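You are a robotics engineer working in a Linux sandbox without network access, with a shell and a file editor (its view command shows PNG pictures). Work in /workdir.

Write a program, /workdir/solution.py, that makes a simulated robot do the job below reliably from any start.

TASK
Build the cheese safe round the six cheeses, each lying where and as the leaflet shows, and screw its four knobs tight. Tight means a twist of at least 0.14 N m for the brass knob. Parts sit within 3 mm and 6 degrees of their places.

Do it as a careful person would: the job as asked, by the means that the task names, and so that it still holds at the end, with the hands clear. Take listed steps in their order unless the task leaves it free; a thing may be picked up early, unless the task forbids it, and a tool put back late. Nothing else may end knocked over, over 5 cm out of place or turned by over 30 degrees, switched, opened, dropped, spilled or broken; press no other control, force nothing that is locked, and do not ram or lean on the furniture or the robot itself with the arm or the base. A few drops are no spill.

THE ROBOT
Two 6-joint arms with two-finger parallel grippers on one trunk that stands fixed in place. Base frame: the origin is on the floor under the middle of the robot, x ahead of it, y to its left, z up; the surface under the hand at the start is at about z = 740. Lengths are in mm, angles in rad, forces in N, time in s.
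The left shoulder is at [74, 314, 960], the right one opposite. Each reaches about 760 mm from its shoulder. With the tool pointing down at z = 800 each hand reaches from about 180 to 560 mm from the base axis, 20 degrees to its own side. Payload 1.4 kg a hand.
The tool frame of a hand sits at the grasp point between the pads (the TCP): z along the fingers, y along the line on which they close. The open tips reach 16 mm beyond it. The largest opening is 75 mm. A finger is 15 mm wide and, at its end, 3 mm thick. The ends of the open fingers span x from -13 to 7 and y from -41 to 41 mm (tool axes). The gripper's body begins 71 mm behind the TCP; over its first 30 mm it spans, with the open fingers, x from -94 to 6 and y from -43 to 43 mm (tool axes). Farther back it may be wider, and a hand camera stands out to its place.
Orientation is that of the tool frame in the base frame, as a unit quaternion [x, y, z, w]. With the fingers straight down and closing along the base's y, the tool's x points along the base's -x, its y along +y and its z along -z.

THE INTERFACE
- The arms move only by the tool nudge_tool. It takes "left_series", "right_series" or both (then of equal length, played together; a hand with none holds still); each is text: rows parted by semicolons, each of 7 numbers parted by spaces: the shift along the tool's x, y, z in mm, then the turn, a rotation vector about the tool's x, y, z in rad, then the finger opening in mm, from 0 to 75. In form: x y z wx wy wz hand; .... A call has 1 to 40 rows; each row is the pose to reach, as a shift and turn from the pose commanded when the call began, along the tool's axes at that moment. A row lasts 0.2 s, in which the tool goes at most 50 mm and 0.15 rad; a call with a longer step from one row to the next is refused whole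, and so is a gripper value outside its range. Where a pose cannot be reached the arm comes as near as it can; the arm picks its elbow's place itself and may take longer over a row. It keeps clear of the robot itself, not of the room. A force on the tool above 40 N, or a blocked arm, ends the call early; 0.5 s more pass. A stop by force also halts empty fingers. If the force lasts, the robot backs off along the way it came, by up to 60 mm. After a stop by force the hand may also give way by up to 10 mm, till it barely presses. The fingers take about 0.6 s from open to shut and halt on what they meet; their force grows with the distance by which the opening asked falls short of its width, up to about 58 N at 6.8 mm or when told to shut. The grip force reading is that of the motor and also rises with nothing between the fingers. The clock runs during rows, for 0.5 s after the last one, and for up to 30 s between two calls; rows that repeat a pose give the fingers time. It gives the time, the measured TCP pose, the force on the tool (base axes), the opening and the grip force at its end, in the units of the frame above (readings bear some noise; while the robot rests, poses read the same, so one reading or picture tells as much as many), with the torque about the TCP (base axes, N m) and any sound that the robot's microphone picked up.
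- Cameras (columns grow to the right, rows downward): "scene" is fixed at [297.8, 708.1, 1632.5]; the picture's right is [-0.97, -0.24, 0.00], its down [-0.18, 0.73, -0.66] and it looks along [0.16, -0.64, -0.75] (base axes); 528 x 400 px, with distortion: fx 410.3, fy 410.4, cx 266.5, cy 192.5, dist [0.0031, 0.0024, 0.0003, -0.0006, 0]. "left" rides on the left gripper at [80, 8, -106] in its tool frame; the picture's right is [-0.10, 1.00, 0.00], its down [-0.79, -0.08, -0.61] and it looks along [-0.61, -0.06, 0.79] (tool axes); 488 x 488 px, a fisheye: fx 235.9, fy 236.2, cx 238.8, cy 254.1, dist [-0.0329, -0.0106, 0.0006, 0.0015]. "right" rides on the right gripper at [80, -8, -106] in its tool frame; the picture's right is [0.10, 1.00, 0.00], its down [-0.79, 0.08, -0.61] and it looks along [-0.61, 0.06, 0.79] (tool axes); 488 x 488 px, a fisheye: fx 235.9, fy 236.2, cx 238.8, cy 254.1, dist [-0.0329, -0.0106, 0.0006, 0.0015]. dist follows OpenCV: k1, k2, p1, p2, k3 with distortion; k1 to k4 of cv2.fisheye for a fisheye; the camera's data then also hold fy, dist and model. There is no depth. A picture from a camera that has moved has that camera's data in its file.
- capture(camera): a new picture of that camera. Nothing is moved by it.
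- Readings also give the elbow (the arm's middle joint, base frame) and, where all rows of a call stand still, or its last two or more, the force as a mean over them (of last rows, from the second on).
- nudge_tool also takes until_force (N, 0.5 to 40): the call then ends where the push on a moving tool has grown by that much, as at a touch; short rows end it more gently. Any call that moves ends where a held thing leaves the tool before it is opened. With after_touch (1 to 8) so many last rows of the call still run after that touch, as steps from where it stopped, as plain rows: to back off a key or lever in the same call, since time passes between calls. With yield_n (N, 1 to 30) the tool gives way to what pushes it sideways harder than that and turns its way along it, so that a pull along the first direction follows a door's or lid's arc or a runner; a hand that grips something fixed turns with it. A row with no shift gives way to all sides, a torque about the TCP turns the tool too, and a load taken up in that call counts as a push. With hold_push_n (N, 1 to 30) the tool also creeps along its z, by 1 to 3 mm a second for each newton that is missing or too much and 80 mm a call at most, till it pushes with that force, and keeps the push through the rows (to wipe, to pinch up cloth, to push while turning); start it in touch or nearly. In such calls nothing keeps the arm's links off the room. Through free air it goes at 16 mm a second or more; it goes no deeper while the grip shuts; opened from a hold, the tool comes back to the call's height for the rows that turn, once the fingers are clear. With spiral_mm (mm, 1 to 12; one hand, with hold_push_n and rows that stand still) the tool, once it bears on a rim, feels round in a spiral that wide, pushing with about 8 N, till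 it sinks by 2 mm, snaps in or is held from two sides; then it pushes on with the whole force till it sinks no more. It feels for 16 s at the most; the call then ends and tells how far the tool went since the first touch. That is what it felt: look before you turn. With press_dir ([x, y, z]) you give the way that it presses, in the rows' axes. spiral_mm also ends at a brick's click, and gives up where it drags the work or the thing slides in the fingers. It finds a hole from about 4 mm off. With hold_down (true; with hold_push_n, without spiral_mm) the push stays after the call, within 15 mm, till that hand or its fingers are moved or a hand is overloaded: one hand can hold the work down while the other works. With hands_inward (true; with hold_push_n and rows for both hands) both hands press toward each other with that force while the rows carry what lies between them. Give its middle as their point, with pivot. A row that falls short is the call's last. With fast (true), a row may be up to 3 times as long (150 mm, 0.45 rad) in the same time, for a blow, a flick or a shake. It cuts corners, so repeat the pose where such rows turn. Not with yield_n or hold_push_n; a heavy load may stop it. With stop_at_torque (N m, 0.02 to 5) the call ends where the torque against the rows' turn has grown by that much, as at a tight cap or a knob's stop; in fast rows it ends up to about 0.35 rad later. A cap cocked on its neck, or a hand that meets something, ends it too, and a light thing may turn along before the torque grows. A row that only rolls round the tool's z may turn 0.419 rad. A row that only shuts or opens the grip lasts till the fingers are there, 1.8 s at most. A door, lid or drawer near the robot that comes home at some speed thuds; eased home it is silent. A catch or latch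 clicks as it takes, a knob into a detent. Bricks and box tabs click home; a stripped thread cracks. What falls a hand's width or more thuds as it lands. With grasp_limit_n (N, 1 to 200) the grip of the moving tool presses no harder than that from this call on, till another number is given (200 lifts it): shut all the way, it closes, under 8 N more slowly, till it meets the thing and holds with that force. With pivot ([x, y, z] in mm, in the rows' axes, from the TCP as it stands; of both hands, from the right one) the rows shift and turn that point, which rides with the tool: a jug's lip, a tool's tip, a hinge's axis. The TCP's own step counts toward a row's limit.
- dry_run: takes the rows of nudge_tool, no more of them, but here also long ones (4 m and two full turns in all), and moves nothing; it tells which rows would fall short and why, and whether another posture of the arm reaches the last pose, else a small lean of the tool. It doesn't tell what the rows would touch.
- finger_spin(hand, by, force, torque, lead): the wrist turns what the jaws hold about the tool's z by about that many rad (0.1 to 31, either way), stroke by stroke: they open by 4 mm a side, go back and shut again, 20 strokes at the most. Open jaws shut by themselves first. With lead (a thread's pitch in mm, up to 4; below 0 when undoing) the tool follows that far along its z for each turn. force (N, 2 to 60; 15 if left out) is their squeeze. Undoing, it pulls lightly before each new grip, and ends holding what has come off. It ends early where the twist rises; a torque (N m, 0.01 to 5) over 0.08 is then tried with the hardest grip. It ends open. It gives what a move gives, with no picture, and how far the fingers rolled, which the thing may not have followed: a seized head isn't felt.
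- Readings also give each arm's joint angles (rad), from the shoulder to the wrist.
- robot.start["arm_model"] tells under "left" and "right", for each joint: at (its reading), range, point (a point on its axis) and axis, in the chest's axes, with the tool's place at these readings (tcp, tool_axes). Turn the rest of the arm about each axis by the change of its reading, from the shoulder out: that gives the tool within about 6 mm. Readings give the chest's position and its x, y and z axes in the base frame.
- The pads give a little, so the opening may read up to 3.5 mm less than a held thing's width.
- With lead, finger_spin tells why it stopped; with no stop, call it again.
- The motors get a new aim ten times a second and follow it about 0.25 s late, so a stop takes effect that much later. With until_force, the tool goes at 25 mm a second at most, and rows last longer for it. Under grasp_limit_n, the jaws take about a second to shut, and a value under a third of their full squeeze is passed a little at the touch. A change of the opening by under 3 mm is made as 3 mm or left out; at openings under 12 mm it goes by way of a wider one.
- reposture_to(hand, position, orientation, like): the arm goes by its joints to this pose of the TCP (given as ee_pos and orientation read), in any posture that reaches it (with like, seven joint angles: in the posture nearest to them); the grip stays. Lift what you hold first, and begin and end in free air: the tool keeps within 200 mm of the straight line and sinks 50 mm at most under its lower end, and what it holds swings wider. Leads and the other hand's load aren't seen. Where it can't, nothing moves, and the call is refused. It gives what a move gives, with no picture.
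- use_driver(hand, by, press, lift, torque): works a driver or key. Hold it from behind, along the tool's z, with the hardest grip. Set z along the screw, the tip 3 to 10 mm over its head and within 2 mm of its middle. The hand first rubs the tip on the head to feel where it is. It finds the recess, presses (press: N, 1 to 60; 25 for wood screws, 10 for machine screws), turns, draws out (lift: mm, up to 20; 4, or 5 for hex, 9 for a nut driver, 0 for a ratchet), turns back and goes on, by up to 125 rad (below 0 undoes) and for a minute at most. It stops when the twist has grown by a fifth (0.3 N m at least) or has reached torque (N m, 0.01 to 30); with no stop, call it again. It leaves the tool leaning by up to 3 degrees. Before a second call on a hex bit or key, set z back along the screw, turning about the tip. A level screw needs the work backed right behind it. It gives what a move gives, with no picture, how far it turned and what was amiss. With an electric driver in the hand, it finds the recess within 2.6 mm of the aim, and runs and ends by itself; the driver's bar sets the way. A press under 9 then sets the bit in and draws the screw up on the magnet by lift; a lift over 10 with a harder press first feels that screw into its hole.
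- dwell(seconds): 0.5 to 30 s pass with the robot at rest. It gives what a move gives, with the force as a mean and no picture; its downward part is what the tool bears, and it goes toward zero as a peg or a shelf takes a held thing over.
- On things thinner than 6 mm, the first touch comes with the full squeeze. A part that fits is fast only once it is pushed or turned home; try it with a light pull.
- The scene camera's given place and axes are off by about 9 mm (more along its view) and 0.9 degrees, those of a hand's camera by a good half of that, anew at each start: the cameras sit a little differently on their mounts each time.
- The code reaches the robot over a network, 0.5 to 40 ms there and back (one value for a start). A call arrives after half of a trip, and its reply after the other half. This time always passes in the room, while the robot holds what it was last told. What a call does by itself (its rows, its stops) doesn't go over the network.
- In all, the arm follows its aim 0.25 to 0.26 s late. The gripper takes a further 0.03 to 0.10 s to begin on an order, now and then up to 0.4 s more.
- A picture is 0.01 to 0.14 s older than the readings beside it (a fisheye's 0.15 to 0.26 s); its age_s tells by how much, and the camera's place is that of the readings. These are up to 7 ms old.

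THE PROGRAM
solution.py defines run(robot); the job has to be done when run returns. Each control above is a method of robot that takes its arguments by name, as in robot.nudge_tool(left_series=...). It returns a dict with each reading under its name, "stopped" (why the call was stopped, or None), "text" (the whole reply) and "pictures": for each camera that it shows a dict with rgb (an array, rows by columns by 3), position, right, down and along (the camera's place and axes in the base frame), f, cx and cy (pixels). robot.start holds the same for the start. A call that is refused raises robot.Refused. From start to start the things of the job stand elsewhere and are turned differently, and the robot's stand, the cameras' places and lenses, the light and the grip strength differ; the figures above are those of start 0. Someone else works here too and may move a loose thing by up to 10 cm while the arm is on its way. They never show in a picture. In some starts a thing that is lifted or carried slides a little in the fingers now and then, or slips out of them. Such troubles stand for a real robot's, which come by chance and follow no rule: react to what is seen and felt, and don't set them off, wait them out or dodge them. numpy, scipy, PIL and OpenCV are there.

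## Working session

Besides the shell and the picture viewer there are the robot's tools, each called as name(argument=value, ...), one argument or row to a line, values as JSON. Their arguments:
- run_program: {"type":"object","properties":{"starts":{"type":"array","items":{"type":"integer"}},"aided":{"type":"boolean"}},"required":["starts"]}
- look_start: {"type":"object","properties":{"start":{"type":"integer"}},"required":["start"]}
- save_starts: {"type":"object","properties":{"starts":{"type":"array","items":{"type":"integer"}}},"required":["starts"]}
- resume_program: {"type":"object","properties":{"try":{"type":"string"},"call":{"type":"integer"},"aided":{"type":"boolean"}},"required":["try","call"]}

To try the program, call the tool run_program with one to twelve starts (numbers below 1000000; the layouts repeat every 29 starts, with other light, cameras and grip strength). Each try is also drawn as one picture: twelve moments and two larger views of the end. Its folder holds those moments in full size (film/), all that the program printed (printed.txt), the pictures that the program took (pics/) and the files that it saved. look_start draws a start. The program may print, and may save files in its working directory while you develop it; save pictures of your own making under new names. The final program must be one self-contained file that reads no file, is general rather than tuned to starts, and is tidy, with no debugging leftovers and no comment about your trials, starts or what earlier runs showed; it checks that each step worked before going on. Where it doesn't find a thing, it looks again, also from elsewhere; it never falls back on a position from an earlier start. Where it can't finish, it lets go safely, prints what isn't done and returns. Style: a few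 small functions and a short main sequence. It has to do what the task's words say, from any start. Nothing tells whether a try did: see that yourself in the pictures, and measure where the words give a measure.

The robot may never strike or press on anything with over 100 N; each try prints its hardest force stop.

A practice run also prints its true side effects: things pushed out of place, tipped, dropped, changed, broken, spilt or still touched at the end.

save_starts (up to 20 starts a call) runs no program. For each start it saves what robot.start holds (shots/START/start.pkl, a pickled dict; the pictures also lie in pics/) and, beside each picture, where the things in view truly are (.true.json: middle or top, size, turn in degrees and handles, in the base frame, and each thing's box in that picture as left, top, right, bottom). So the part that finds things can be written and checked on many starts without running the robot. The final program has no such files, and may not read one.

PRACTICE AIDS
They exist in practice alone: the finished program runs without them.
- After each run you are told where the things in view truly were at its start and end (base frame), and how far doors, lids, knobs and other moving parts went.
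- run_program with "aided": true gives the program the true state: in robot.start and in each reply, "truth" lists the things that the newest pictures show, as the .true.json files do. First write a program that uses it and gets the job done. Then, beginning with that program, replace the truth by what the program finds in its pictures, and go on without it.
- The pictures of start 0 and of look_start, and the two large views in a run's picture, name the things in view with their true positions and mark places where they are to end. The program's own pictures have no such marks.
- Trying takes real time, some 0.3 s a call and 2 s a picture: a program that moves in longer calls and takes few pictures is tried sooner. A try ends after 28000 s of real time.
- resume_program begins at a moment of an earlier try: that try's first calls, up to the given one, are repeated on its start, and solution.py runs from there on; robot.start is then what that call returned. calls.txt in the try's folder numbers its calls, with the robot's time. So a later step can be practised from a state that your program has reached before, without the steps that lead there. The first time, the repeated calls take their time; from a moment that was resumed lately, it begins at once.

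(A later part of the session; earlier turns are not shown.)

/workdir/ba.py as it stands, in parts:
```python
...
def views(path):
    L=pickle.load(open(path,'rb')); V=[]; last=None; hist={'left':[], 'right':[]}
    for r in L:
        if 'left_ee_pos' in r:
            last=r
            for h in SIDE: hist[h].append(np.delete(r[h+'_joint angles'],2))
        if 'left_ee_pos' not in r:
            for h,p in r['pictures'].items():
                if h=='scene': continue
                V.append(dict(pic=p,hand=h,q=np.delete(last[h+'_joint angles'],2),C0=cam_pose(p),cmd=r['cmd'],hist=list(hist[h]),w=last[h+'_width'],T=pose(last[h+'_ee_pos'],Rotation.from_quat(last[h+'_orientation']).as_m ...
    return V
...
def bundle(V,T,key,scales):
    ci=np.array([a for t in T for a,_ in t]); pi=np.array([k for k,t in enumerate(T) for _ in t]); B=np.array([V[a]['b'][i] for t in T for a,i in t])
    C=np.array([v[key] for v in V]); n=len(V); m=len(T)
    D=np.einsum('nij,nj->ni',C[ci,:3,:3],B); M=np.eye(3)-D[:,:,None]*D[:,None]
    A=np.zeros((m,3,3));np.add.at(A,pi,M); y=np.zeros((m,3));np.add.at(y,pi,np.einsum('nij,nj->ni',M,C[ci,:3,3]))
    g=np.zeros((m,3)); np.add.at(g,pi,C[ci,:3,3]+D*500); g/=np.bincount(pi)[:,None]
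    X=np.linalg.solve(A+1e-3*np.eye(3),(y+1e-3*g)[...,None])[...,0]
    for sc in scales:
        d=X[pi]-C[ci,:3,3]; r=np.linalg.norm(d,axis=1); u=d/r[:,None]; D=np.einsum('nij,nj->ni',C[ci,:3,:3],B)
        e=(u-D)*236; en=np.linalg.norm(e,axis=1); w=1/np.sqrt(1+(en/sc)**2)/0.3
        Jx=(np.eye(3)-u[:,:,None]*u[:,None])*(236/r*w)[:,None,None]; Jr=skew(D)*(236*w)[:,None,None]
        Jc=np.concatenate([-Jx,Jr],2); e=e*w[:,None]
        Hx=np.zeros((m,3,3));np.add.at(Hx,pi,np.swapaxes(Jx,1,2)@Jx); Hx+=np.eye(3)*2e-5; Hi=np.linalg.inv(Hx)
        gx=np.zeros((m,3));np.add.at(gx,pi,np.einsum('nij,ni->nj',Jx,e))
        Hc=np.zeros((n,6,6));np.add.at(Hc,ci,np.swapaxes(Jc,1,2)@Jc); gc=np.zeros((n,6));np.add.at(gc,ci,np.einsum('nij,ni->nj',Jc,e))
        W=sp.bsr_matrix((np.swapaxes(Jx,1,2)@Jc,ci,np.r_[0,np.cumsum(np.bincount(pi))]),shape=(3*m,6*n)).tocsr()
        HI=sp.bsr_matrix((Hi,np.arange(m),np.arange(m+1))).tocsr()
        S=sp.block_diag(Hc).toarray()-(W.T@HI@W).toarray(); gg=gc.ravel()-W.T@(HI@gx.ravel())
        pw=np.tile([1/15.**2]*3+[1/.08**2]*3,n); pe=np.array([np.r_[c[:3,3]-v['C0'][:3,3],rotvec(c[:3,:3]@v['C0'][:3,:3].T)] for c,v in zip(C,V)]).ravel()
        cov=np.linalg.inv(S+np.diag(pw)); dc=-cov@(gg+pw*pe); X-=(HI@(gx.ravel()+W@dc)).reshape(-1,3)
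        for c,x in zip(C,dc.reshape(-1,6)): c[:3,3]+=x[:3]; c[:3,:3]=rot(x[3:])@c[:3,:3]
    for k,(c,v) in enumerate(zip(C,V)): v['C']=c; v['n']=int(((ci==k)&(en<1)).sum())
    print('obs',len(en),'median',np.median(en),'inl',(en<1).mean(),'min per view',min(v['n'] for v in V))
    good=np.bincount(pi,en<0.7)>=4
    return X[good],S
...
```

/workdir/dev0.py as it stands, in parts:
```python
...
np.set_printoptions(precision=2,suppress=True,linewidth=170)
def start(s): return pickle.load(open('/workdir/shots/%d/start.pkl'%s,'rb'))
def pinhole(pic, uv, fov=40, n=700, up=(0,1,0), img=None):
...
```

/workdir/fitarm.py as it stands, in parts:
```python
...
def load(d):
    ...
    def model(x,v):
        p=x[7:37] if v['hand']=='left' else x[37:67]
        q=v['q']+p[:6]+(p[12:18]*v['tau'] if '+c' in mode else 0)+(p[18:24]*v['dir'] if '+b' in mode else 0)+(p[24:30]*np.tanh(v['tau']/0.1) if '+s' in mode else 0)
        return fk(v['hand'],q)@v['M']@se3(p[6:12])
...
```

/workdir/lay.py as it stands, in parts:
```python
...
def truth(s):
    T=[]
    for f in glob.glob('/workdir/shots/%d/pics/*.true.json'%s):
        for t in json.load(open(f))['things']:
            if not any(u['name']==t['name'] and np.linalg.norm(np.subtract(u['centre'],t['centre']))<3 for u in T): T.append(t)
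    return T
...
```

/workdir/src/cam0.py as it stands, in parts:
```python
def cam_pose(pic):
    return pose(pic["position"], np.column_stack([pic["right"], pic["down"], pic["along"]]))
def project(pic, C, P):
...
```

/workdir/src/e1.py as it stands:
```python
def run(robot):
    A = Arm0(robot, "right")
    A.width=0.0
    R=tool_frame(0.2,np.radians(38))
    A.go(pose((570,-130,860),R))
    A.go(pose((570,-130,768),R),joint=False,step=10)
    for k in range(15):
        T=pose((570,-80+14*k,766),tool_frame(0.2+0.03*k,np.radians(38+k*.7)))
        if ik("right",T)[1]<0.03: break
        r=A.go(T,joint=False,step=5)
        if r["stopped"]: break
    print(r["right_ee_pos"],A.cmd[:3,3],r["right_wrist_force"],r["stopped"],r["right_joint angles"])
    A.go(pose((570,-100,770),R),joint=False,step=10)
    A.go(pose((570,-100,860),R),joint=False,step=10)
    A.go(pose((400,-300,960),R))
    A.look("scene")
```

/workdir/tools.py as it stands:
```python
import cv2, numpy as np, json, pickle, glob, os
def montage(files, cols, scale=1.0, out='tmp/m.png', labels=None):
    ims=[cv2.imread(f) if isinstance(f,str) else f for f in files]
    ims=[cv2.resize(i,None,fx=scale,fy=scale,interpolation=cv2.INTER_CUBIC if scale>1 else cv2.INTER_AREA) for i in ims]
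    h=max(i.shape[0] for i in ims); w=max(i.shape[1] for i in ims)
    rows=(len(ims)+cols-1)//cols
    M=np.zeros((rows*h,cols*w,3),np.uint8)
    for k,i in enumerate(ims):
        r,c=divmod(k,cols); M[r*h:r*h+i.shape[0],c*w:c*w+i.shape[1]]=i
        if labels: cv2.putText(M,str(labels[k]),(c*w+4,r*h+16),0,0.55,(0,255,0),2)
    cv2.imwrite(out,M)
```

```bash
cd /workdir; cat > src/a_math.py <<'E'
"""Builds the cheese safe with two arms, guided by the hand cameras.

Every part has a model. Its edges are fitted to each picture in one filter, which also learns the errors of the
arms and the camera mounts. Grasps and paths are planned on these models. Lengths are in mm, angles in rad.
"""
import itertools

import cv2
import numpy as np
from scipy.spatial import ConvexHull
from scipy.spatial.transform import Rotation

EX, EY, EZ = np.eye(3)
DEG = np.pi / 180
TABLE = 740.0


# ---------------------------------------------------------------- poses

def unit(v):
    return v / (np.linalg.norm(v, axis=-1, keepdims=True) + 1e-12)


def rot(v):
    return cv2.Rodrigues(np.asarray(v, float))[0]


def rotvec(R):
    return Rotation.from_matrix(R).as_rotvec()


def pose(p=(0, 0, 0), R=None):
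    T = np.eye(4)
    T[:3, 3] = p
    if R is not None:
        T[:3, :3] = R
    return T


def flat(x, y, z, yaw=0.0):
    return pose((x, y, z), rot(yaw * EZ))


def twist(x):
    return pose(x[:3], rot(x[3:]))


def inv(T):
    return pose(-T[:3, :3].T @ T[:3, 3], T[:3, :3].T)


def apply(T, P):
    return np.asarray(P, float) @ T[:3, :3].T + T[:3, 3]


def shifted(T, by):
    return pose(T[:3, 3] + by, T[:3, :3])


def yaw_of(T):
    return np.arctan2(T[1, 0], T[0, 0])


def gap(A, B):
    """The distance and the angle between two poses."""
    return np.linalg.norm(A[:3, 3] - B[:3, 3]), np.arccos(np.clip((np.sum(A[:3, :3] * B[:3, :3]) - 1) / 2, -1, 1))


def between(A, B, part):
    return pose(A[:3, 3] + (B[:3, 3] - A[:3, 3]) * part, rot(rotvec(B[:3, :3] @ A[:3, :3].T) * part) @ A[:3, :3])


# ---------------------------------------------------------------- arm kinematics

SIDE = {"left": 1.0, "right": -1.0}
Q_LOW = np.array([-2.583, -1.536, 0.035, -1.536, 0.035, -2.059])
Q_HIGH = np.array([3.019, 2.059, 3.054, 1.536, 3.107, 2.059])
UPPER, FORE, FORE_BEND = 264.0, np.hypot(245.0, 60.0), np.arctan2(60.0, 245.0)
DOWN = np.diag([-1.0, 1.0, -1.0])


def chain(side, q):
    """Joint points, joint axes and tool pose for six joint angles."""
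    links = (((60, 300 * side, 960), -side * EZ, q[0]), ((20, 0, 0), EY, q[1]), ((0, 0, 264), EY, q[2] - np.pi / 2),
             ((245, 0, 60), EY, q[3] - np.pi / 2), ((0, 0, -74), side * EX, q[4] - np.pi / 2),
             ((0, 0, 0), side * EZ, q[5]))
    p, R, points, axes = np.zeros(3), np.eye(3), [], []
    for step, axis, angle in links:
        p = p + R @ step
        points.append(p)
        axes.append(R @ axis)
        R = R @ rot(axis * angle)
    return np.array(points), np.array(axes), pose(p + R @ (-44.0, 0, -166.3), R @ DOWN)


def fk(side, q):
    return chain(side, q)[2]


def ik(side, T):
    """Joint angles (elbow up) for one or many tool poses, and how far inside the arm's limits they lie."""
    x, y, z = (T[..., :3, i] for i in range(3))
    wrist = T[..., :3, 3] - 44.0 * x - 166.3 * z - (60, 300 * side, 960)
    turn = np.arctan2(wrist[..., 1], wrist[..., 0])
    ahead, across = (np.stack([np.cos(a), np.sin(a), 0 * a], -1) for a in (turn, turn + np.pi / 2))
    swing = np.arcsin(np.clip(np.sum(across * z, -1), -1, 1))
    pitch = np.arctan2(-np.sum(ahead * z, -1), -z[..., 2])
    roll = np.arctan2(-np.sum(across * x, -1), np.sum(across * y, -1))
    out, up = np.sum(ahead * wrist, -1) - 20 + 74 * np.sin(pitch), wrist[..., 2] + 74 * np.cos(pitch)
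    span = np.hypot(out, up)
    bend = np.arccos(np.clip((span ** 2 - UPPER ** 2 - FORE ** 2) / (2 * UPPER * FORE), -1, 1))
    shoulder = np.arctan2(out, up) - np.arctan2(FORE * np.sin(bend), UPPER + FORE * np.cos(bend))
    elbow = bend + FORE_BEND
    q = np.stack([-side * turn, shoulder, elbow, pitch - shoulder - elbow + np.pi, side * swing + np.pi / 2,
                  side * roll], -1)
    return q, np.minimum(np.minimum(q - Q_LOW, Q_HIGH - q).min(-1), (UPPER + FORE - span) / 100)


def gravity(points, axes, T):
    """The torque of the arm's own weight at each joint (N m)."""
    centres = np.array([(points[1] + points[2]) / 2, (points[2] + points[3]) / 2, (points[3] + points[4]) / 2,
                        *apply(T, [(-44, 0, -150), (-40, 0, -90)])])
    lever = (centres[None] - points[:, None]) * np.triu(np.ones((6, 6)))[:, 1:, None]
    moment = np.array([1.24, 0.85, 0.46, 0.35, 0.6]) @ lever * 9.81e-3
    return moment[:, 0] * axes[:, 1] - moment[:, 1] * axes[:, 0]


def tool_frame(yaw, tilt=0.0, lean=0.0):
    """Fingers down with the camera behind them as seen along `yaw`, the tips swung ahead and to the left."""
    return rot(yaw * EZ) @ rot(-tilt * EY) @ rot(lean * EX) @ DOWN


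E
cat > src/b_shapes.py <<'E'
# ---------------------------------------------------------------- shapes

# Log brightness, log red over blue and greenness of a lit top face beside the table's blue, then their spreads.
PAINTS = {
    "table": (0.0, -0.45, 0.03, 0.45, 0.16, 0.06), "marble": (0.4, 0.08, 0.0, 0.35, 0.12, 0.06),
    "mat": (0.2, 0.75, 0.25, 0.35, 0.25, 0.1), "hole": (-1.3, 0.2, 0.0, 0.6, 0.5, 0.2),
    "pine": (0.05, 0.85, 0.12, 0.45, 0.3, 0.08), "teak": (-0.55, 1.15, -0.08, 0.5, 0.35, 0.1),
    "brass": (-0.5, 1.4, 0.4, 0.7, 0.5, 0.25), "white": (0.5, 0.1, 0.02, 0.35, 0.15, 0.06),
    "yellow": (0.2, 1.3, 0.45, 0.4, 0.35, 0.15), "orange": (0.2, 1.15, 0.22, 0.4, 0.3, 0.1),
    "grey": (0.15, 0.03, 0.0, 0.35, 0.14, 0.06), "black": (-1.4, 0.0, 0.0, 0.45, 0.25, 0.12),
    "gauze": (-0.1, 0.2, 0.03, 0.55, 0.5, 0.1)}
PAINT = {name: i for i, name in enumerate(PAINTS)}
TONES = np.array(list(PAINTS.values()))


def rect(a, b, x=0.0, y=0.0):
    return np.array([(-a, -b), (a, -b), (a, b), (-a, b)]) + (x, y)


def disc(r, x=0.0, y=0.0, n=20):
    a = np.arange(n) * 2 * np.pi / n
    return np.column_stack([np.cos(a), np.sin(a)]) * r * (1 + 3.3 / n ** 2) + (x, y)


def rounded(a, r):
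    arcs = [k * np.pi / 2 + np.linspace(np.pi, 1.5 * np.pi, 4) for k in range(4)]
    return np.vstack([c + r * np.column_stack([np.cos(t), np.sin(t)]) for c, t in zip(rect(a - r, a - r), arcs)])


class Solid:
    """A body lofted through counter-clockwise outlines at rising heights; one outline alone makes a marking."""

    def __init__(self, paint, *levels, at=np.eye(4)):
        self.paint = PAINT[paint]
        self.rings = apply(at, [np.column_stack([outline, np.full(len(outline), z)]) for z, outline in levels])
        self.up = at[:3, 2]
        corners = self.rings.reshape(-1, 3)
        hull = ConvexHull(corners if len(levels) > 1 else np.vstack([corners, corners - 0.1 * self.up]))
        self.planes = hull.equations[np.unique(hull.equations.round(3) + 0.0, axis=0, return_index=True)[1]]
        self.centre = (corners.min(0) + corners.max(0)) / 2
        self.radius = np.linalg.norm(corners - self.centre, axis=1).max()

    def edges(self):
        """Start, end, and the normals of the faces on the left and on the right of each edge."""
        ring, after = self.rings, np.roll(self.rings, -1, 1)
        walls = unit(np.cross(after[1:] - ring[:-1], ring[1:] - after[:-1]))
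        cap = np.broadcast_to(self.up, ring[:1].shape)
        faces = np.concatenate([-cap, walls, cap])
        around = np.stack([ring, after, faces[1:], faces[:-1]], 2).reshape(-1, 4, 3)
        upward = np.stack([ring[:-1], ring[1:], np.roll(walls, 1, 1), walls], 2).reshape(-1, 4, 3)
        edges = np.concatenate([around, upward])
        return edges[np.sum(np.cross(edges[:, 2], edges[:, 3]) * (edges[:, 1] - edges[:, 0]), 1) > -1e-6]

    def distance(self, P):
        return (P @ self.planes[:, :3].T + self.planes[:, 3]).max(-1)

    def hit(self, origin, rays):
        """How far each ray goes till it meets the body's hull, and the normal there."""
        along = rays @ self.planes[:, :3].T + 1e-12
        t = -(self.planes[:, :3] @ origin + self.planes[:, 3]) / along
        entry = np.where(along < 0, t, -np.inf)
        near = entry.max(1)
        met = (near > 0) & (near < np.where(along > 0, t, np.inf).min(1))
        return np.where(met, near, np.inf), self.planes[entry.argmax(1), :3]


def prism(paint, outline, low, high):
    return Solid(paint, (low, outline), (high, outline))


class Shape:
    """Solids with points spread along their edges."""

    def __init__(self, solids, step=4.0):
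        self.solids, rows = solids, []
        for k, solid in enumerate(solids):
            for a, b, left, right in solid.edges():
                length = np.linalg.norm(b - a)
                n = max(int(length / step), int(length > 1.4))
                rows += [(*(a + (b - a) * (i + 0.5) / n), *unit(b - a), *left, *right, k) for i in range(n)]
        rows = np.array(rows)
        self.points, self.along, self.left, self.right = (rows[:, i:i + 3] for i in (0, 3, 6, 9))
        self.solid = rows[:, 12].astype(int)
        self.paint = np.array([s.paint for s in solids])[self.solid]
        self.low, self.high = self.points.min(0), self.points.max(0)

    def distance(self, P):
        return np.min([s.distance(P) for s in self.solids if len(s.rings) > 1], 0)


CORNERS = rect(100.0, 75.0)
BASE_TOP, POST_HEIGHT, TENON, STUD, ROOF_THICK, PANEL_HEIGHT, SHELF_TOP, KNOB_HEIGHT = 24, 110, 15, 22, 8, 108, 56, 18
RACK_TOP, POST_RACK_TOP = 20, 22


def base_shape(half=120, half_y=95, socket=8.2, mat=25, pitch=54, cx=100, cy=75, top=BASE_TOP):
    return Shape([prism("marble", rect(half, half_y), 0, top)]
                 + [Solid("hole", (top + 0.1, rect(socket, socket, *c))) for c in rect(cx, cy)]
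                 + [Solid("mat", (top + 0.2, disc(mat, x, n=28))) for x in (-pitch, 0, pitch)], 5)


def post_shape(half=13, groove=5, floor=6, height=POST_HEIGHT, stud=3, tip=STUD, tenon=7.5, depth=TENON):
    a, g, f = half, groove, floor
    outline = [(-a, -a), (a, -a), (a, -g), (f, -g), (f, g), (a, g), (a, a), (g, a), (g, f), (-g, f), (-g, a), (-a, a)]
    return Shape([prism("teak", outline, 0, height), prism("teak", rect(tenon, tenon), -depth, 0),
                  prism("brass", disc(stud, n=10), height, height + tip)], 3.5)


def panel_shape(half, bar=12, thick=4, height=PANEL_HEIGHT, stile=14):
    inner = half - stile
    return Shape([prism("pine", rect(stile / 2, thick, s * (half - stile / 2)), 0, height) for s in (-1, 1)]
                 + [prism("pine", rect(inner, thick), z, z + bar) for z in (0, height - bar)]
                 + [prism("gauze", rect(inner, 0.3), bar, height - bar)], 5)


def shelf_shape(half=85, half_y=60, slat=7.5, thick=6, rail=10, drop=12, leg=10, top=SHELF_TOP):
    ys = np.linspace(slat - half_y, half_y - slat, 4)
    return Shape([prism("pine", rect(half, slat, 0, y), top - thick, top) for y in ys]
                 + [prism("pine", rect(rail / 2, half_y, s * (half - rail / 2)), top - drop, top - 0.1) for s in (-1, 1)]
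                 + [prism("pine", rect(leg / 2, leg / 2, *c), 0, top - drop)
                    for c in rect(half - leg / 2, half_y - leg / 2)], 5)


def roof_shape(half=116, half_y=91, thick=ROOF_THICK, hole=4.5, handle=11, top=37, bevel=2, cx=100, cy=75):
    return Shape([prism("teak", rect(half, half_y), 0, thick),
                  Solid("pine", (thick, disc(handle)), (top - bevel, disc(handle)), (top, disc(handle - bevel)))]
                 + [Solid("hole", (thick + 0.1, disc(hole, *c, n=12))) for c in rect(cx, cy)], 5)


def round_shape(paint, r, height, bevel, drop, foot=1.0):
    return Shape([Solid(paint, (0, disc(r - foot)), (foot, disc(r)), (height - drop, disc(r)),
                        (height, disc(r - bevel)))], 3)


def square_shape(half=23, r=6, height=24, bevel=2):
    return Shape([Solid("orange", (0, rounded(half - bevel, r - bevel)), (bevel, rounded(half, r)),
                        (height - bevel, rounded(half, r)), (height, rounded(half - bevel, r - bevel)))], 3)


def pyramid_shape(half=23, r=4, top=13, height=38):
    return Shape([Solid("grey", (0, rounded(half, r)), (height, rounded(top, r)))], 3)


def heart_shape(half=25, long=45, height=24):
    t = -np.arange(32) * np.pi / 16
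    y = 13 * np.cos(t) - 5 * np.cos(2 * t) - 2 * np.cos(3 * t) - np.cos(4 * t)
    outline = np.column_stack([half * np.sin(t) ** 3, (y + 2.54) * long / 28.92])
    return Shape([prism("white", outline, 0, height)], 3)


def log_shape(r=16, half=36, height=29, bevel=2):
    def section(radius):
        return np.maximum(disc(radius, 0, height - r, 16), (-99, r - radius))
    return Shape([Solid("grey", (-half, section(r - bevel)), (bevel - half, section(r)), (half - bevel, section(r)),
                        (half, section(r - bevel)), at=pose(R=rot(np.pi / 2 * EX)))], 3)


def post_rack_shape(half=100, half_y=25, top=POST_RACK_TOP, socket=8.2):
    return Shape([prism("pine", rect(half, half_y), 0, top)]
                 + [Solid("hole", (top + 0.1, rect(socket, socket, x))) for x in (-75, -25, 25, 75)], 5)


def panel_rack_shape(half=103, half_y=76, top=RACK_TOP, slot=94, wide=5):
    return Shape([prism("pine", rect(half, half_y), 0, top)]
                 + [Solid("hole", (top + 0.1, rect(slot, wide, 0, y))) for y in (-57, -19, 19, 57)], 6)


def finger_shape(side, n0=3, f0=-4, t0=2.5, n1=3, t1=6, z1=-5, n2=3, t2=20, z2=-40, t3=25, z3=-57, slope=0.6, back=0.05):
    def level(z, near, thick):
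        far, pad = f0 - slope * (16 - z), back * (16 - z)
        outline = np.array([(far, pad), (near, pad), (near, thick), (far, thick)]) * (1, side)
        return z, outline[::side]
    return Shape([Solid("black", level(z3, n2, t3), level(z2, n2, t2), level(z1, n1, t1), level(16, n0, t0))], 2.5)


def palm_shape():
    return Shape([prism("black", rect(50, 46, -44), -84, -58), prism("black", disc(32, -44, n=10), -200, -84),
                  prism("black", rect(15, 15, 90), -128, -100)], 10)


SHAPES = {
    "base": base_shape(), "post": post_shape(), "short": panel_shape(67), "long": panel_shape(92),
    "shelf": shelf_shape(), "roof": roof_shape(), "knob": round_shape("brass", 10, KNOB_HEIGHT, 3.5, 3),
    "white": round_shape("white", 23, 34, 3, 2), "yellow": round_shape("yellow", 23, 26, 3, 3),
    "square": square_shape(), "pyramid": pyramid_shape(), "heart": heart_shape(), "log": log_shape(),
    "post rack": post_rack_shape(), "panel rack": panel_rack_shape(),
    "finger+": finger_shape(1), "finger-": finger_shape(-1), "palm": palm_shape()}


E
cat > src/c_belief.py <<'E'
# ---------------------------------------------------------------- what is known, and how pictures improve it

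def spread(*values):
    """Six standard deviations from three in mm and three in degrees."""
    return np.array(values, float) * (1, 1, 1, DEG, DEG, DEG)


def lying(shift, turn):
    return spread(shift, shift, 0.25, 0.15, 0.15, turn)


class Belief:
    """The mean and covariance of all small unknown errors: of the arms, the cameras and the things."""

    def __init__(self):
        self.mean, self.cov = np.zeros(0), np.zeros((0, 0))
        self.things, self.arms = [], []

    def add(self, n):
        self.mean, self.cov = np.pad(self.mean, (0, n)), np.pad(self.cov, (0, n))
        return slice(len(self.mean) - n, len(self.mean))

    def reset(self, index, sigma):
        self.mean[index] = self.cov[index] = self.cov[:, index] = 0
        self.cov[index, index] = np.diag(np.square(sigma))

    def bodies(self):
        return [t for t in self.things if t.known] + [part for arm in self.arms for part in arm.parts]


class Frame:
    """An uncertain pose that rides on a parent frame (None: the room)."""

    def __init__(self, belief, kind=None):
        self.belief, self.kind, self.shape, self.index = belief, kind, SHAPES.get(kind), belief.add(6)
        self.parent, self.pivot, self.rest, self.known = None, np.eye(4), np.eye(4), False

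    def put(self, parent, local, sigma, pivot=None):
        self.parent, self.pivot, self.known = parent, local if pivot is None else pivot, True
        self.rest = inv(self.pivot) @ local
        self.belief.reset(self.index, sigma)
        return self

    def move_to(self, parent, sigma, pivot=None):
        self.put(parent, self.pose() if parent is None else inv(parent.pose()) @ self.pose(), sigma, pivot)

    def local(self):
        return self.pivot @ twist(self.belief.mean[self.index]) @ self.rest

    def pose(self):
        return self.local() if self.parent is None else self.parent.pose() @ self.local()

    def jacobian(self):
        """How the frame moves in the room (as a twist) with each unknown."""
        J = np.zeros((6, len(self.belief.mean))) if self.parent is None else self.parent.jacobian()
        G = self.pose() @ inv(self.rest)
        R = G[:3, :3]
        J[:, self.index] = np.block([[R, np.cross(G[:3, 3], R.T).T], [0 * R, R]])
        return J

    def rides_on(self, frame):
        return self is frame or (self.parent is not None and self.parent.rides_on(frame))


class Linkage:
    """An arm whose true joint angles differ from the readings by offsets, sag, and a part that comes and goes."""

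    OFFSET = np.array([0.8, 0.8, 0.8, 2.0, 2.0, 3.5]) * DEG
    SAG = np.array([0.0, 0.05, 0.05, 0.4, 0.4, 0.3]) * DEG
    PLAY = np.array([0.05, 0.05, 0.06, 0.12, 0.12, 0.15]) * DEG

    def __init__(self, belief, side, q, mount):
        self.belief, self.side, self.q, self.mount = belief, side, q, mount
        self.offset, self.sag, self.play = belief.add(6), belief.add(6), belief.add(6)
        self.camera = Frame(belief)
        self.parts = [Frame(belief, kind).put(self, np.eye(4), np.zeros(6)) for kind in ("finger+", "finger-", "palm")]
        self.forget()
        self.set_reading(q, 75.0)
        belief.arms.append(self)

    def forget(self):
        self.belief.reset(self.offset, self.OFFSET)
        self.belief.reset(self.sag, 0.6 * self.SAG)
        self.belief.reset(self.play, self.PLAY)
        self.camera.put(self, self.mount, spread(5, 5, 5, 0.6, 0.6, 0.6))

    def set_reading(self, q, width):
        b, keep = self.belief, np.exp(-np.abs(q - self.q).sum() / 0.6)
        b.mean[self.play] *= keep
        b.cov[self.play] *= keep
        b.cov[:, self.play] *= keep
        b.cov[self.play, self.play] += np.diag(self.PLAY ** 2 * (1 - keep ** 2))
        self.q, self.width, self.load, self.cache = q, width, gravity(*chain(self.side, q)), (None, None)
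        for finger, sign in zip(self.parts, (1, -1)):
            finger.pivot = pose(sign * width / 2 * EY)

    def error(self, load):
        x = self.belief.mean
        return x[self.offset] + x[self.play] + (self.SAG + x[self.sag]) * load

    def links(self):
        q = self.q + self.error(self.load)
        if self.cache[0] != q.tobytes():
            self.cache = q.tobytes(), chain(self.side, q)
        return self.cache[1]

    def pose(self):
        return self.links()[2]

    def jacobian(self):
        points, axes, _ = self.links()
        J, S = np.zeros((6, len(self.belief.mean))), np.hstack([np.cross(points, axes), axes]).T
        J[:, self.offset], J[:, self.play], J[:, self.sag] = S, S, S * self.load
        return J

    def rides_on(self, frame):
        return self is frame


def link_balls(points, axes):
    """Centres and radii of balls that cover an arm from its shoulder to its wrist."""
    upper, fore = np.linspace(points[1], points[2], 6), np.linspace(points[2], points[3], 7)
    return np.vstack([upper, fore, points[4], points[4] + 45 * unit(np.cross(points[4] - points[3], axes[3]))]), 45.0


def tone(rgb):
    """Log brightness, log red over blue, and greenness."""
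    r, g, b = np.moveaxis(np.log(rgb + 10), -1, 0)
    return np.stack([np.log(rgb.mean(-1) + 10), r - b, g - (r + b) / 2], -1)


class Picture:
    """A fisheye picture, with the readings of both arms at its time."""

    def __init__(self, data, arm):
        self.arm, self.readings = arm, [(a.q, a.width) for a in arm.belief.arms]
        self.focal, self.centre = np.array([data["f"], data["fy"]]), np.array([data["cx"], data["cy"]])
        self.dist, self.raw = data["dist"], data["rgb"]
        self.rgb = cv2.GaussianBlur(self.raw.astype(np.float32), (0, 0), 0.6)
        tones = tone(self.rgb[20:230:3, 60:430:3]).reshape(-1, 3)
        blue = tones[(tones[:, 1] < -0.15) & (tones[:, 0] > 3.7)]
        self.cast = (np.median(blue, 0) if len(blue) > 300 else (4.85, -0.45, 0.03)) - TONES[0, :3]

    def project(self, X):
        r = np.hypot(X[..., 0], X[..., 1]) + 1e-9
        angle = np.arctan2(r, X[..., 2])
        bent = angle * np.polyval([*self.dist[::-1], 1], np.minimum(angle, 1.5) ** 2)
        return X[..., :2] * (bent / r)[..., None] * self.focal + self.centre

    def shows(self, uv):
        return np.linalg.norm(uv - 243.5, axis=-1) < 233

    def colours(self, uv):
        return cv2.remap(self.rgb, uv.astype(np.float32), None, cv2.INTER_CUBIC).clip(0, 255)


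def cast_rays(picture, rays, owner=None, solid=None):
    """Distance, paint and upward share of the normal of what each ray meets first, its own solid aside."""
    belief, eye = picture.arm.belief, picture.arm.camera.pose()[:3, 3]
    depth = np.where(rays[:, 2] < -0.05, (TABLE - eye[2]) / np.minimum(rays[:, 2], -0.05), 1e4)
    paint, upward = np.where(depth < 1e4, PAINT["table"], PAINT["gauze"]), np.ones(len(rays))
    for body in belief.bodies():
        T = body.pose()
        origin, local = apply(inv(T), eye), rays @ T[:3, :3]
        for k, s in enumerate(body.shape.solids):
            to_centre = s.centre - origin
            near = np.maximum(local @ to_centre, 0) ** 2 > to_centre @ to_centre - s.radius ** 2
            near = np.flatnonzero(near if owner is None else near & ((owner != id(body)) | (solid != k)))
            if len(near):
                t, normal = s.hit(origin, local[near])
                first = t < depth[near]
                near = near[first]
                depth[near], paint[near], upward[near] = t[first], s.paint, normal[first] @ T[2, :3]
    for arm in belief.arms:
        if arm is not picture.arm:
            centres, radius = link_balls(*arm.links()[:2])
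            t = rays @ (centres - eye).T
            t = np.where((t > 0) & (np.sum((centres - eye) ** 2, 1) - t ** 2 < radius ** 2), t, np.inf).min(1)
            paint[t < depth] = PAINT["gauze"]
            depth = np.minimum(depth, t)
    return depth, paint, upward


def expected(paint, upward):
    tones = TONES[paint]
    tones[:, 0] -= np.where(paint == PAINT["black"], 0, 0.55 * (1 - np.clip(upward, 0, 1)))
    return tones


def visible_edges(picture, bodies):
    """For each body, the edge points in view and the tones expected on their left and right."""
    C, rows = picture.arm.camera.pose(), []
    for body in bodies:
        T, s = body.pose(), body.shape
        to_eye = apply(inv(T), C[:3, 3]) - s.points
        far = np.linalg.norm(to_eye, axis=1)
        left, right = np.sum(s.left * to_eye, 1) / far, np.sum(s.right * to_eye, 1) / far
        crease = np.sum(s.left * s.right, 1) < 0.8
        use = (np.maximum(left, right) > 0) & (crease | (np.minimum(left, right) < 0)) & (far < 750)
        use &= picture.shows(picture.project(apply(inv(C) @ T, s.points))) & (s.paint != PAINT["gauze"])
        i = np.flatnonzero(use)
        rows.append((i, np.full(len(i), id(body)), s.solid[i], s.paint[i], -unit(to_eye[i]) @ T[:3, :3].T, far[i],
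                     np.column_stack([left[i], right[i]]), np.column_stack([s.left[i], s.right[i]]).reshape(-1, 2, 3) @ T[2, :3]))
    index, owner, solid, paint, rays, far, facing, upward = map(np.concatenate, zip(*rows))
    depth, behind, behind_up = cast_rays(picture, rays, owner, solid)
    sides = np.stack([expected(np.where(facing[:, k] > 0, paint, behind),
                               np.where(facing[:, k] > 0, upward[:, k], behind_up)) for k in (0, 1)], 1)
    contrast = np.linalg.norm((sides[:, 0, :3] - sides[:, 1, :3]) / (0.3, 0.3, 0.15), axis=1)
    sliver = (facing.min(1) > 0) & (facing.min(1) < 0.12)
    seen = (depth > far - 2.0) & (contrast > 1) & ~sliver
    return {b: (index[m], sides[m]) for b in bodies for m in [seen & (owner == id(b))] if m.sum() >= 6}


def edge_geometry(picture, body, index):
    """Where edge points fall in the picture, the edges' normals there, and how they shift with a twist of the body."""
    C, T = picture.arm.camera.pose(), body.pose()
    X = apply(T, body.shape.points[index])
    seen = apply(inv(C), X)
    uv = picture.project(seen)
    slope = (picture.project(seen[:, None] + 0.01 * C[:3, :3]) - uv[:, None]) / 0.01
    along = unit(np.einsum("ni,nij->nj", body.shape.along[index] @ T[:3, :3].T, slope))
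    normal = along[:, ::-1] * (-1, 1)
    g = np.einsum("nij,nj->ni", slope, normal)
    return uv, normal, np.hstack([g, np.cross(X, g)])


def search_edges(picture, uv, normal, sides, sigma):
    """The likeliest edge on each normal: its offset in pixels and the belief in it."""
    reach = int(min(2.5 * sigma.max(), 30)) + 2
    steps = np.arange(-2 * reach - 4, 2 * reach + 5) / 2
    profile = picture.colours(uv[:, None] + steps[:, None] * normal[:, None])
    tones, steps = tone(profile) - picture.cast, steps[4:-4]
    rise = np.linalg.norm(profile[:, 2:] - profile[:, :-2], axis=2)
    before, here, after = rise[:, 2:-4], rise[:, 3:-3], rise[:, 4:-2]
    offset = steps + 0.25 * np.clip((after - before) / np.maximum(2 * here - before - after, 1e-6), -1, 1)
    strength = (here / (profile[:, 4:-4].mean(2) + 25) / 0.1) ** 2
    misfit = sum(np.minimum((((t - sides[:, k, None, :3]) / sides[:, k, None, 3:]) ** 2).sum(2), 9)
                 for k, t in enumerate((tones[:, :-8], tones[:, 8:])))
    chance = ((here > before) & (here >= after)) * strength / (1 + strength) * np.exp(-misfit / 4)
    chance *= np.exp(-0.5 * (offset / sigma[:, None]) ** 2)
    best = np.arange(len(uv)), chance.argmax(1)
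    return offset[best], chance[best] / (chance.sum(1) + 0.04)


def fit(picture, bodies, rounds=7):
    """Fits the bodies' edges to the picture, updates the belief, and tells how well each body matched (0 to 1)."""
    belief, camera = picture.arm.belief, picture.arm.camera
    prior, scores, cov = belief.mean.copy(), {}, belief.cov
    for n in range(rounds):
        if n in (0, rounds // 2, rounds - 2):
            edges = visible_edges(picture, bodies)
        H, pull, eye = np.zeros_like(cov), np.zeros_like(prior), camera.jacobian()
        for body, (index, sides) in edges.items():
            uv, normal, J = edge_geometry(picture, body, index)
            A = body.jacobian() - eye
            doubt = np.sqrt(np.maximum(np.sum(J @ (A @ belief.cov @ A.T) * J, 1), 0))
            sigma = np.hypot(0.7, doubt * max(0, 1 - n / (rounds - 2.0)) ** 2)
            offset, weight = search_edges(picture, uv, normal, sides, sigma)
            scores[body] = weight.mean(), len(index)
            weight *= min(1, 25 / (weight.sum() + 1e-6)) / (0.6 * sigma) ** 2
            H += A.T @ (J.T * weight) @ J @ A
            pull += A.T @ (J.T @ (weight * offset))
        cov = np.linalg.solve(np.eye(len(H)) + belief.cov @ H, belief.cov)
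        belief.mean = prior + cov @ (pull + H @ (belief.mean - prior))
    belief.cov = (cov + cov.T) / 2
    return scores


E
cat > dev.py <<'E'
import glob, pickle, json, os, sys, time
from tools import montage
for f in sorted(glob.glob('/workdir/src/[a-h]_*.py')): exec(compile(open(f).read(),f,'exec'))
np.set_printoptions(precision=2,suppress=True,linewidth=170)
def start(s): return pickle.load(open('/workdir/shots/%d/start.pkl'%s,'rb'))
def log(run,s='*'): return pickle.load(open(glob.glob('/workdir/runs/%03d_start%s/log.pkl'%(run,s))[0],'rb'))
def cam_pose(p): return pose(p["position"], np.column_stack([p["right"], p["down"], p["along"]]))
def truth(s):
    T=[]
    for f in glob.glob('/workdir/shots/%d/pics/*.true.json'%(s%29)):
        for t in json.load(open(f))['things']:
            if not any(u['name']==t['name'] and np.linalg.norm(np.subtract(u['centre'],t['centre']))<3 for u in T): T.append(t)
    return T
def reading(r,h):
    T=fk(SIDE[h],np.delete(r[h+'_joint angles'],2)); T[:3,3]=r[h+'_ee_pos']; return T
def world(r):
    b=Belief(); arms={}
    for h in SIDE:
        T=reading(r,h); arms[h]=Linkage(b,SIDE[h],ik(SIDE[h],T)[0],inv(T)@cam_pose(r['pictures'][h]))
    return b,arms
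def take(arm,p,w=75.0):
    arm.set_reading(ik(arm.side,cam_pose(p)@inv(arm.mount))[0],w); return Picture(p,arm)
def overlay(pic,bodies,scale=3,box=None,found=True):
    im=(255*(pic.raw[...,::-1]/255.)**.75).astype(np.uint8)
    if box is None: box=(0,0,488,488)
    x0,y0,x1,y1=box
    im=cv2.resize(im[y0:y1,x0:x1],None,fx=scale,fy=scale,interpolation=cv2.INTER_CUBIC)
    for b,(i,s) in visible_edges(pic,bodies).items():
        uv,n,J=edge_geometry(pic,b,i); o,w=search_edges(pic,uv,n,s,np.full(len(i),.7))
        for p,ww in zip(uv,w):
            cv2.circle(im,tuple((((p-(x0,y0)+.5)*scale-.5)*16).astype(int)),16 if scale<5 else 24,(0,255,0) if ww>.5 else (0,0,255),-1,cv2.LINE_AA,4)
    return im[::-1,::-1].copy()
def crop(pic,body,bodies=None,size=480):
    uv=pic.project(apply(inv(pic.arm.camera.pose())@body.pose(),body.shape.points)); c=(uv.min(0)+uv.max(0))/2; r=int(min(243,(uv.max(0)-uv.min(0)).max()/2+6))
    c=np.clip(c,r,488-r).astype(int)
    im=overlay(pic,bodies or [body],size/(2*r),(c[0]-r,c[1]-r,c[0]+r,c[1]+r)); return cv2.resize(im,(size,size))
E
export OMP_NUM_THREADS=1; cat > z.py <<'E'
from dev import *
L=log(13); b,arms=world(L[0]); ims=[]
for r in L[1:]:
    if 'left_width' in r: last=r
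    for h,p in r.get('pictures',{}).items():
        if h in SIDE and len(ims)<12:
            pic=take(arms[h],p,last[h+'_width']); t=time.time(); print(fit(pic,arms[h].parts[:2]).values(),time.time()-t,b.mean[arms[h].camera.index])
            ims.append(overlay(pic,arms[h].parts,2.6,(60,210,420,440)))
montage([ims[i] for i in (0,3,6,10)],2)
E
python z.py
```

```text
dict_values([(np.float64(0.5980276323281237), 62), (np.float64(0.597007115247742), 65)]) 0.026645660400390625 [ 1.15  0.81  7.15  0.   -0.01  0.01]
dict_values([(np.float64(0.5492906035866281), 57), (np.float64(0.6240513569609083), 58)]) 0.02060079574584961 [ 0.35  0.34  7.21 -0.   -0.    0.  ]
dict_values([(np.float64(0.629410650658284), 55), (np.float64(0.5980037227532162), 55)]) 0.024530410766601562 [-0.7   0.13  7.38 -0.    0.01 -0.  ]
dict_values([(np.float64(0.6882185010900621), 55), (np.float64(0.6787812616692925), 55)]) 0.019007205963134766 [-0.86  0.05  7.56 -0.    0.01 -0.  ]
dict_values([(np.float64(0.34375108621659134), 52), (np.float64(0.2914320578455002), 53)]) 0.019036054611206055 [-0.93  0.1   7.67 -0.    0.01 -0.  ]
dict_values([(np.float64(0.5477457020514321), 62), (np.float64(0.5899108887738809), 66)]) 0.018527746200561523 [-0.91  0.03  7.95 -0.    0.01 -0.  ]
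dict_values([(np.float64(0.5685290757941381), 64), (np.float64(0.5942755571593783), 61)]) 0.027110576629638672 [-1.85  4.07  4.44 -0.01  0.    0.  ]
dict_values([(np.float64(0.6480811599356144), 57), (np.float64(0.6673894471272429), 56)]) 0.02449822425842285 [-2.53  3.76  4.59 -0.01  0.01 -0.  ]
dict_values([(np.float64(0.5776411166797519), 54), (np.float64(0.6285151869194583), 54)]) 0.01912379264831543 [-2.55  3.54  4.72 -0.01  0.01 -0.  ]
dict_values([(np.float64(0.6321068060137613), 54), (np.float64(0.6141125647577257), 54)]) 0.018241167068481445 [-3.09  3.5   4.83 -0.01  0.01 -0.  ]
dict_values([(np.float64(0.20861588913047116), 54), (np.float64(0.3072918706149622), 54)]) 0.018306970596313477 [-3.33  3.8   4.86 -0.01  0.01 -0.  ]
dict_values([(np.float64(0.558212999404738), 63), (np.float64(0.5688284890661526), 61)]) 0.019931554794311523 [-3.36  3.69  4.98 -0.01  0.01 -0.  ]
```

View /workdir/tmp/m.png

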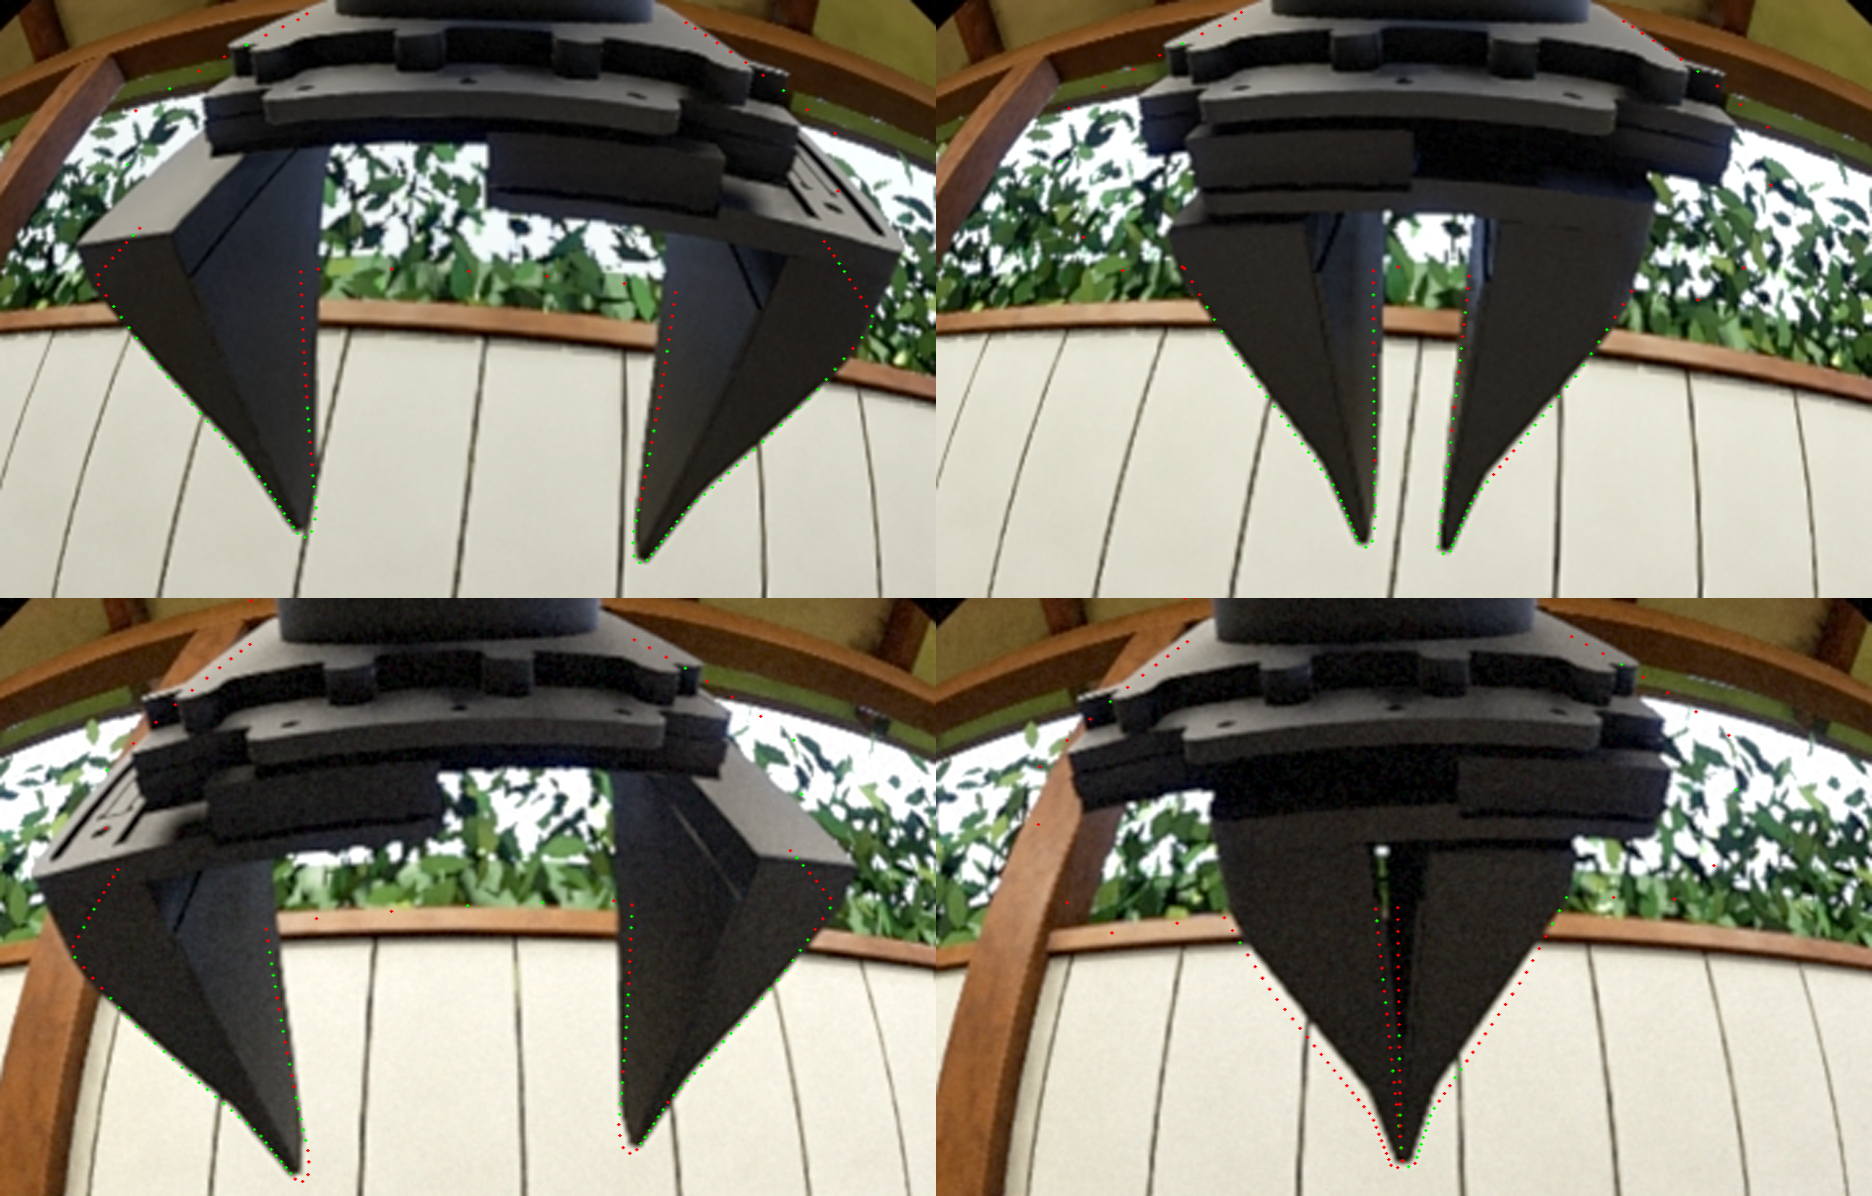

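```bash
cd /workdir; export OMP_NUM_THREADS=1; cat > dims.py <<'E'
from dev import *
import inspect
BUILD={'base':(base_shape,()),'post':(post_shape,()),'short':(panel_shape,(67,)),'long':(panel_shape,(92,)),'shelf':(shelf_shape,()),'roof':(roof_shape,()),
 'knob':(round_shape,('brass',)),'white':(round_shape,('white',)),'yellow':(round_shape,('yellow',)),'square':(square_shape,()),'pyramid':(pyramid_shape,()),'heart':(heart_shape,()),'log':(log_shape,()),
 'post rack':(post_rack_shape,()),'panel rack':(panel_rack_shape,()),'finger+':(finger_shape,(1,)),'finger-':(finger_shape,(-1,))}
GROUP={'short':'panel','long':'panel','finger+':'finger','finger-':'finger'}
DIMS={}
for k,(f,a) in BUILD.items():
    DIMS[GROUP.get(k,k)]={n:float(p.default) for n,p in inspect.signature(f).parameters.items() if p.default is not p.empty}
DIMS['knob'].update(r=10,height=18,bevel=3.5,drop=3); DIMS['white'].update(r=23,height=34,bevel=3,drop=2); DIMS['yellow'].update(r=23,height=26,bevel=3,drop=3)
def build(k,**kw): f,a=BUILD[k]; return f(*a,**{**DIMS[GROUP.get(k,k)],**kw})
def rebuild(free):
    D={}
    for k in BUILD:
        g=GROUP.get(k,k)
        if g not in free: continue
        for n in free[g]: DIMS[g][n]+=1e-5*np.random.rand()
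        s=build(k); SHAPES[k].__dict__.update(s.__dict__); D[k]={}
        for n in free[g]:
            for e in (1e-7,-1e-7):
                p=build(k,**{n:DIMS[g][n]+e}).points
                if p.shape==s.points.shape and np.abs(p-s.points).max()<1e-4: D[k][g,n]=(p-s.points)/e; break
            else: print('nodiff',k,n)
    return D
class Normal:
    def __init__(s): s.ix={}; s.n=0; s.H=np.zeros((3000,3000)); s.b=np.zeros(3000)
    def at(s,key,n,sigma,value=0):
        if key not in s.ix:
            s.ix[key]=i=np.arange(s.n,s.n+n); s.n+=n; s.H[i,i]+=1/np.square(sigma); s.b[i]-=value/np.square(sigma)
        return s.ix[key]
    def add(s,i,J,o,w): s.H[np.ix_(i,i)]+=(J.T*w)@J; s.b[i]+=J.T@(w*o)
    def solve(s):
        C=np.linalg.inv(s.H[:s.n,:s.n]); x=C@s.b[:s.n]; return {k:(x[i],np.sqrt(np.diag(C))[i]) for k,i in s.ix.items()}
def rows(N,pic,body,index,sides,D,sig,cols,scale=.3):
    uv,normal,J=edge_geometry(pic,body,index); o,w=search_edges(pic,uv,normal,sides,np.full(len(index),sig))
    ii=[i for i,A in cols]; JJ=[J@A for i,A in cols]; g=J[:,:3]@body.pose()[:3,:3]
    for key,d in D.get(body.kind,{}).items():
        ii.append(N.at(key,1,1.0 if key[1] not in('slope','back') else .05)); JJ.append(np.sum(g*d[index],1)[:,None])
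    ii.append(N.at(('bias',''),1,.3)); dl=sides[:,0,0]-sides[:,1,0]; JJ.append(np.tanh(dl/.5)[:,None]*N.use_bias)
    N.add(np.concatenate(ii),np.hstack(JJ),o,w*scale/(.6*sig)**2); return o,w
def update(S,free):
    for g in free:
        for n in free[g]:
            if (g,n) in S: DIMS[g][n]+=S[g,n][0][0]
def show(S,free):
    for g in free: print(g,', '.join('%s=%.2f(%.2f)'%(n,DIMS[g][n],S[g,n][1][0]) for n in free[g] if (g,n) in S))
    print('bias',S['bias',''])
E
python - <<'E'
import re
s=open('/workdir/src/b_shapes.py').read()
a=s.index('def finger_shape'); b=s.index('def palm_shape')
s=s[:a]+'''def finger_shape(side, n0=3, f0=-4, t0=2.5, n1=3, t1=6, z1=-5, n2=3, t2=20, z2=-40, slope=0.6, back=0.03, p0=0):
    def level(z, near, thick):
        far, pad = f0 - slope * (16 - z), p0 + back * (16 - z)
        outline = np.array([(far, pad), (near, pad), (near, thick), (far, thick)]) * (1, side)
        return z, outline[::side]
    return Shape([Solid("black", level(z2, n2, t2), level(z1, n1, t1), level(16, n0, t0))], 2.0)


'''+s[b:]
s=s.replace('Shape([prism("black", rect(50, 46, -44), -84, -58),','Shape([prism("black", rect(50, 46, -44), -84, -58),')
open('/workdir/src/b_shapes.py','w').write(s)
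E
cat > z.py <<'E'
from dims import *
G=[]
for s in range(29):
    r=start(s); b,arms=world(r)
    for h in SIDE: G.append((b,arms[h],[(r['pictures'][h],r[h+'_width'])]))
L=log(13); b,arms=world(L[0]); P={h:[] for h in SIDE}
for r in L[1:]:
    if 'left_width' in r: last=r
    for h,p in r.get('pictures',{}).items():
        if h in SIDE and len(P[h])<6: P[h].append((p,last[h+'_width']))
for h in SIDE: G.append((b,arms[h],[x for x in P[h] if x[1]>5]))
free={'finger':'n0 f0 t0 n1 t1 z1 n2 t2 slope back p0'.split()}
def edges(pic,arm):
    E=visible_edges(pic,arm.parts[:2])
    for f,(i,sd) in E.items():
        m=f.shape.points[i,2]>-38; yield f,i[m],sd[m]
for it in range(7):
    D=rebuild(free); N=Normal(); N.use_bias=0; sc=[]
    for k,(b,arm,ps) in enumerate(G):
        if it in(0,3):
            arm.forget()
            for p,w in ps: fit(take(arm,p,w),arm.parts[:2])
        ci=N.at(k,6,spread(4,4,4,.4,.4,.4),b.mean[arm.camera.index])
        for p,w in ps:
            pic=take(arm,p,w)
            for f,i,sd in edges(pic,arm):
                o,ww=rows(N,pic,f,i,sd,D,max(.7,2-it*.4),[(ci,-arm.camera.jacobian()[:,arm.camera.index])]); sc.append((ww.mean(),np.sqrt((o*o*ww).sum()/ww.sum())))
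    S=N.solve(); update(S,free)
    for k,(b,arm,ps) in enumerate(G): b.mean[arm.camera.index]+=S[k][0]
    print(np.mean(sc,0),np.min(sc,0))
show(S,free)
X=np.array([b.mean[a.camera.index]/spread(1,1,1,1,1,1) for b,a,_ in G]); print(X[0::2].mean(0),X[1::2].mean(0),X.std(0),np.abs(X).max(0),S[0][1]/spread(1,1,1,1,1,1),X[-2:])
ims=[overlay(take(a,*ps[j]),a.parts[:2],3.2,(90,210,390,360)) for (b,a,ps),j in ((G[-1],0),(G[-2],3),(G[4],0),(G[7],0))]
montage(ims,2)
E
python z.py
```

```text
[0.67 1.27] [0.19 0.51]
[0.74 0.84] [0.22 0.57]
[0.78 0.42] [0.2  0.22]
[0.79 0.3 ] [0.21 0.14]
[0.78 0.29] [0.36 0.13]
[0.79 0.28] [0.4  0.14]
[0.79 0.28] [0.4  0.13]
finger n0=6.03(0.38), f0=-6.90(0.39), t0=2.82(0.07), n1=6.24(0.39), t1=7.55(0.10), z1=-11.36(0.31), n2=6.46(0.41), t2=19.21(0.27), slope=0.84(0.01), back=0.03(0.00), p0=0.16(0.05)
bias (array([0.]), array([0.3]))
[-0.59 -1.16  0.65  0.03  0.15  0.05] [-0.52 -1.42  2.79  0.06  0.03 -0.06] [3.29 3.43 5.58 0.22 0.2  0.23] [ 9.42 11.45 13.66  0.51  0.54  0.52] [0.81 0.63 0.4  0.25 0.29 0.15] [[-2.61  1.56  7.62  0.14  0.41 -0.02]
 [-0.27 -1.74  8.06  0.43  0.26 -0.13]]
```

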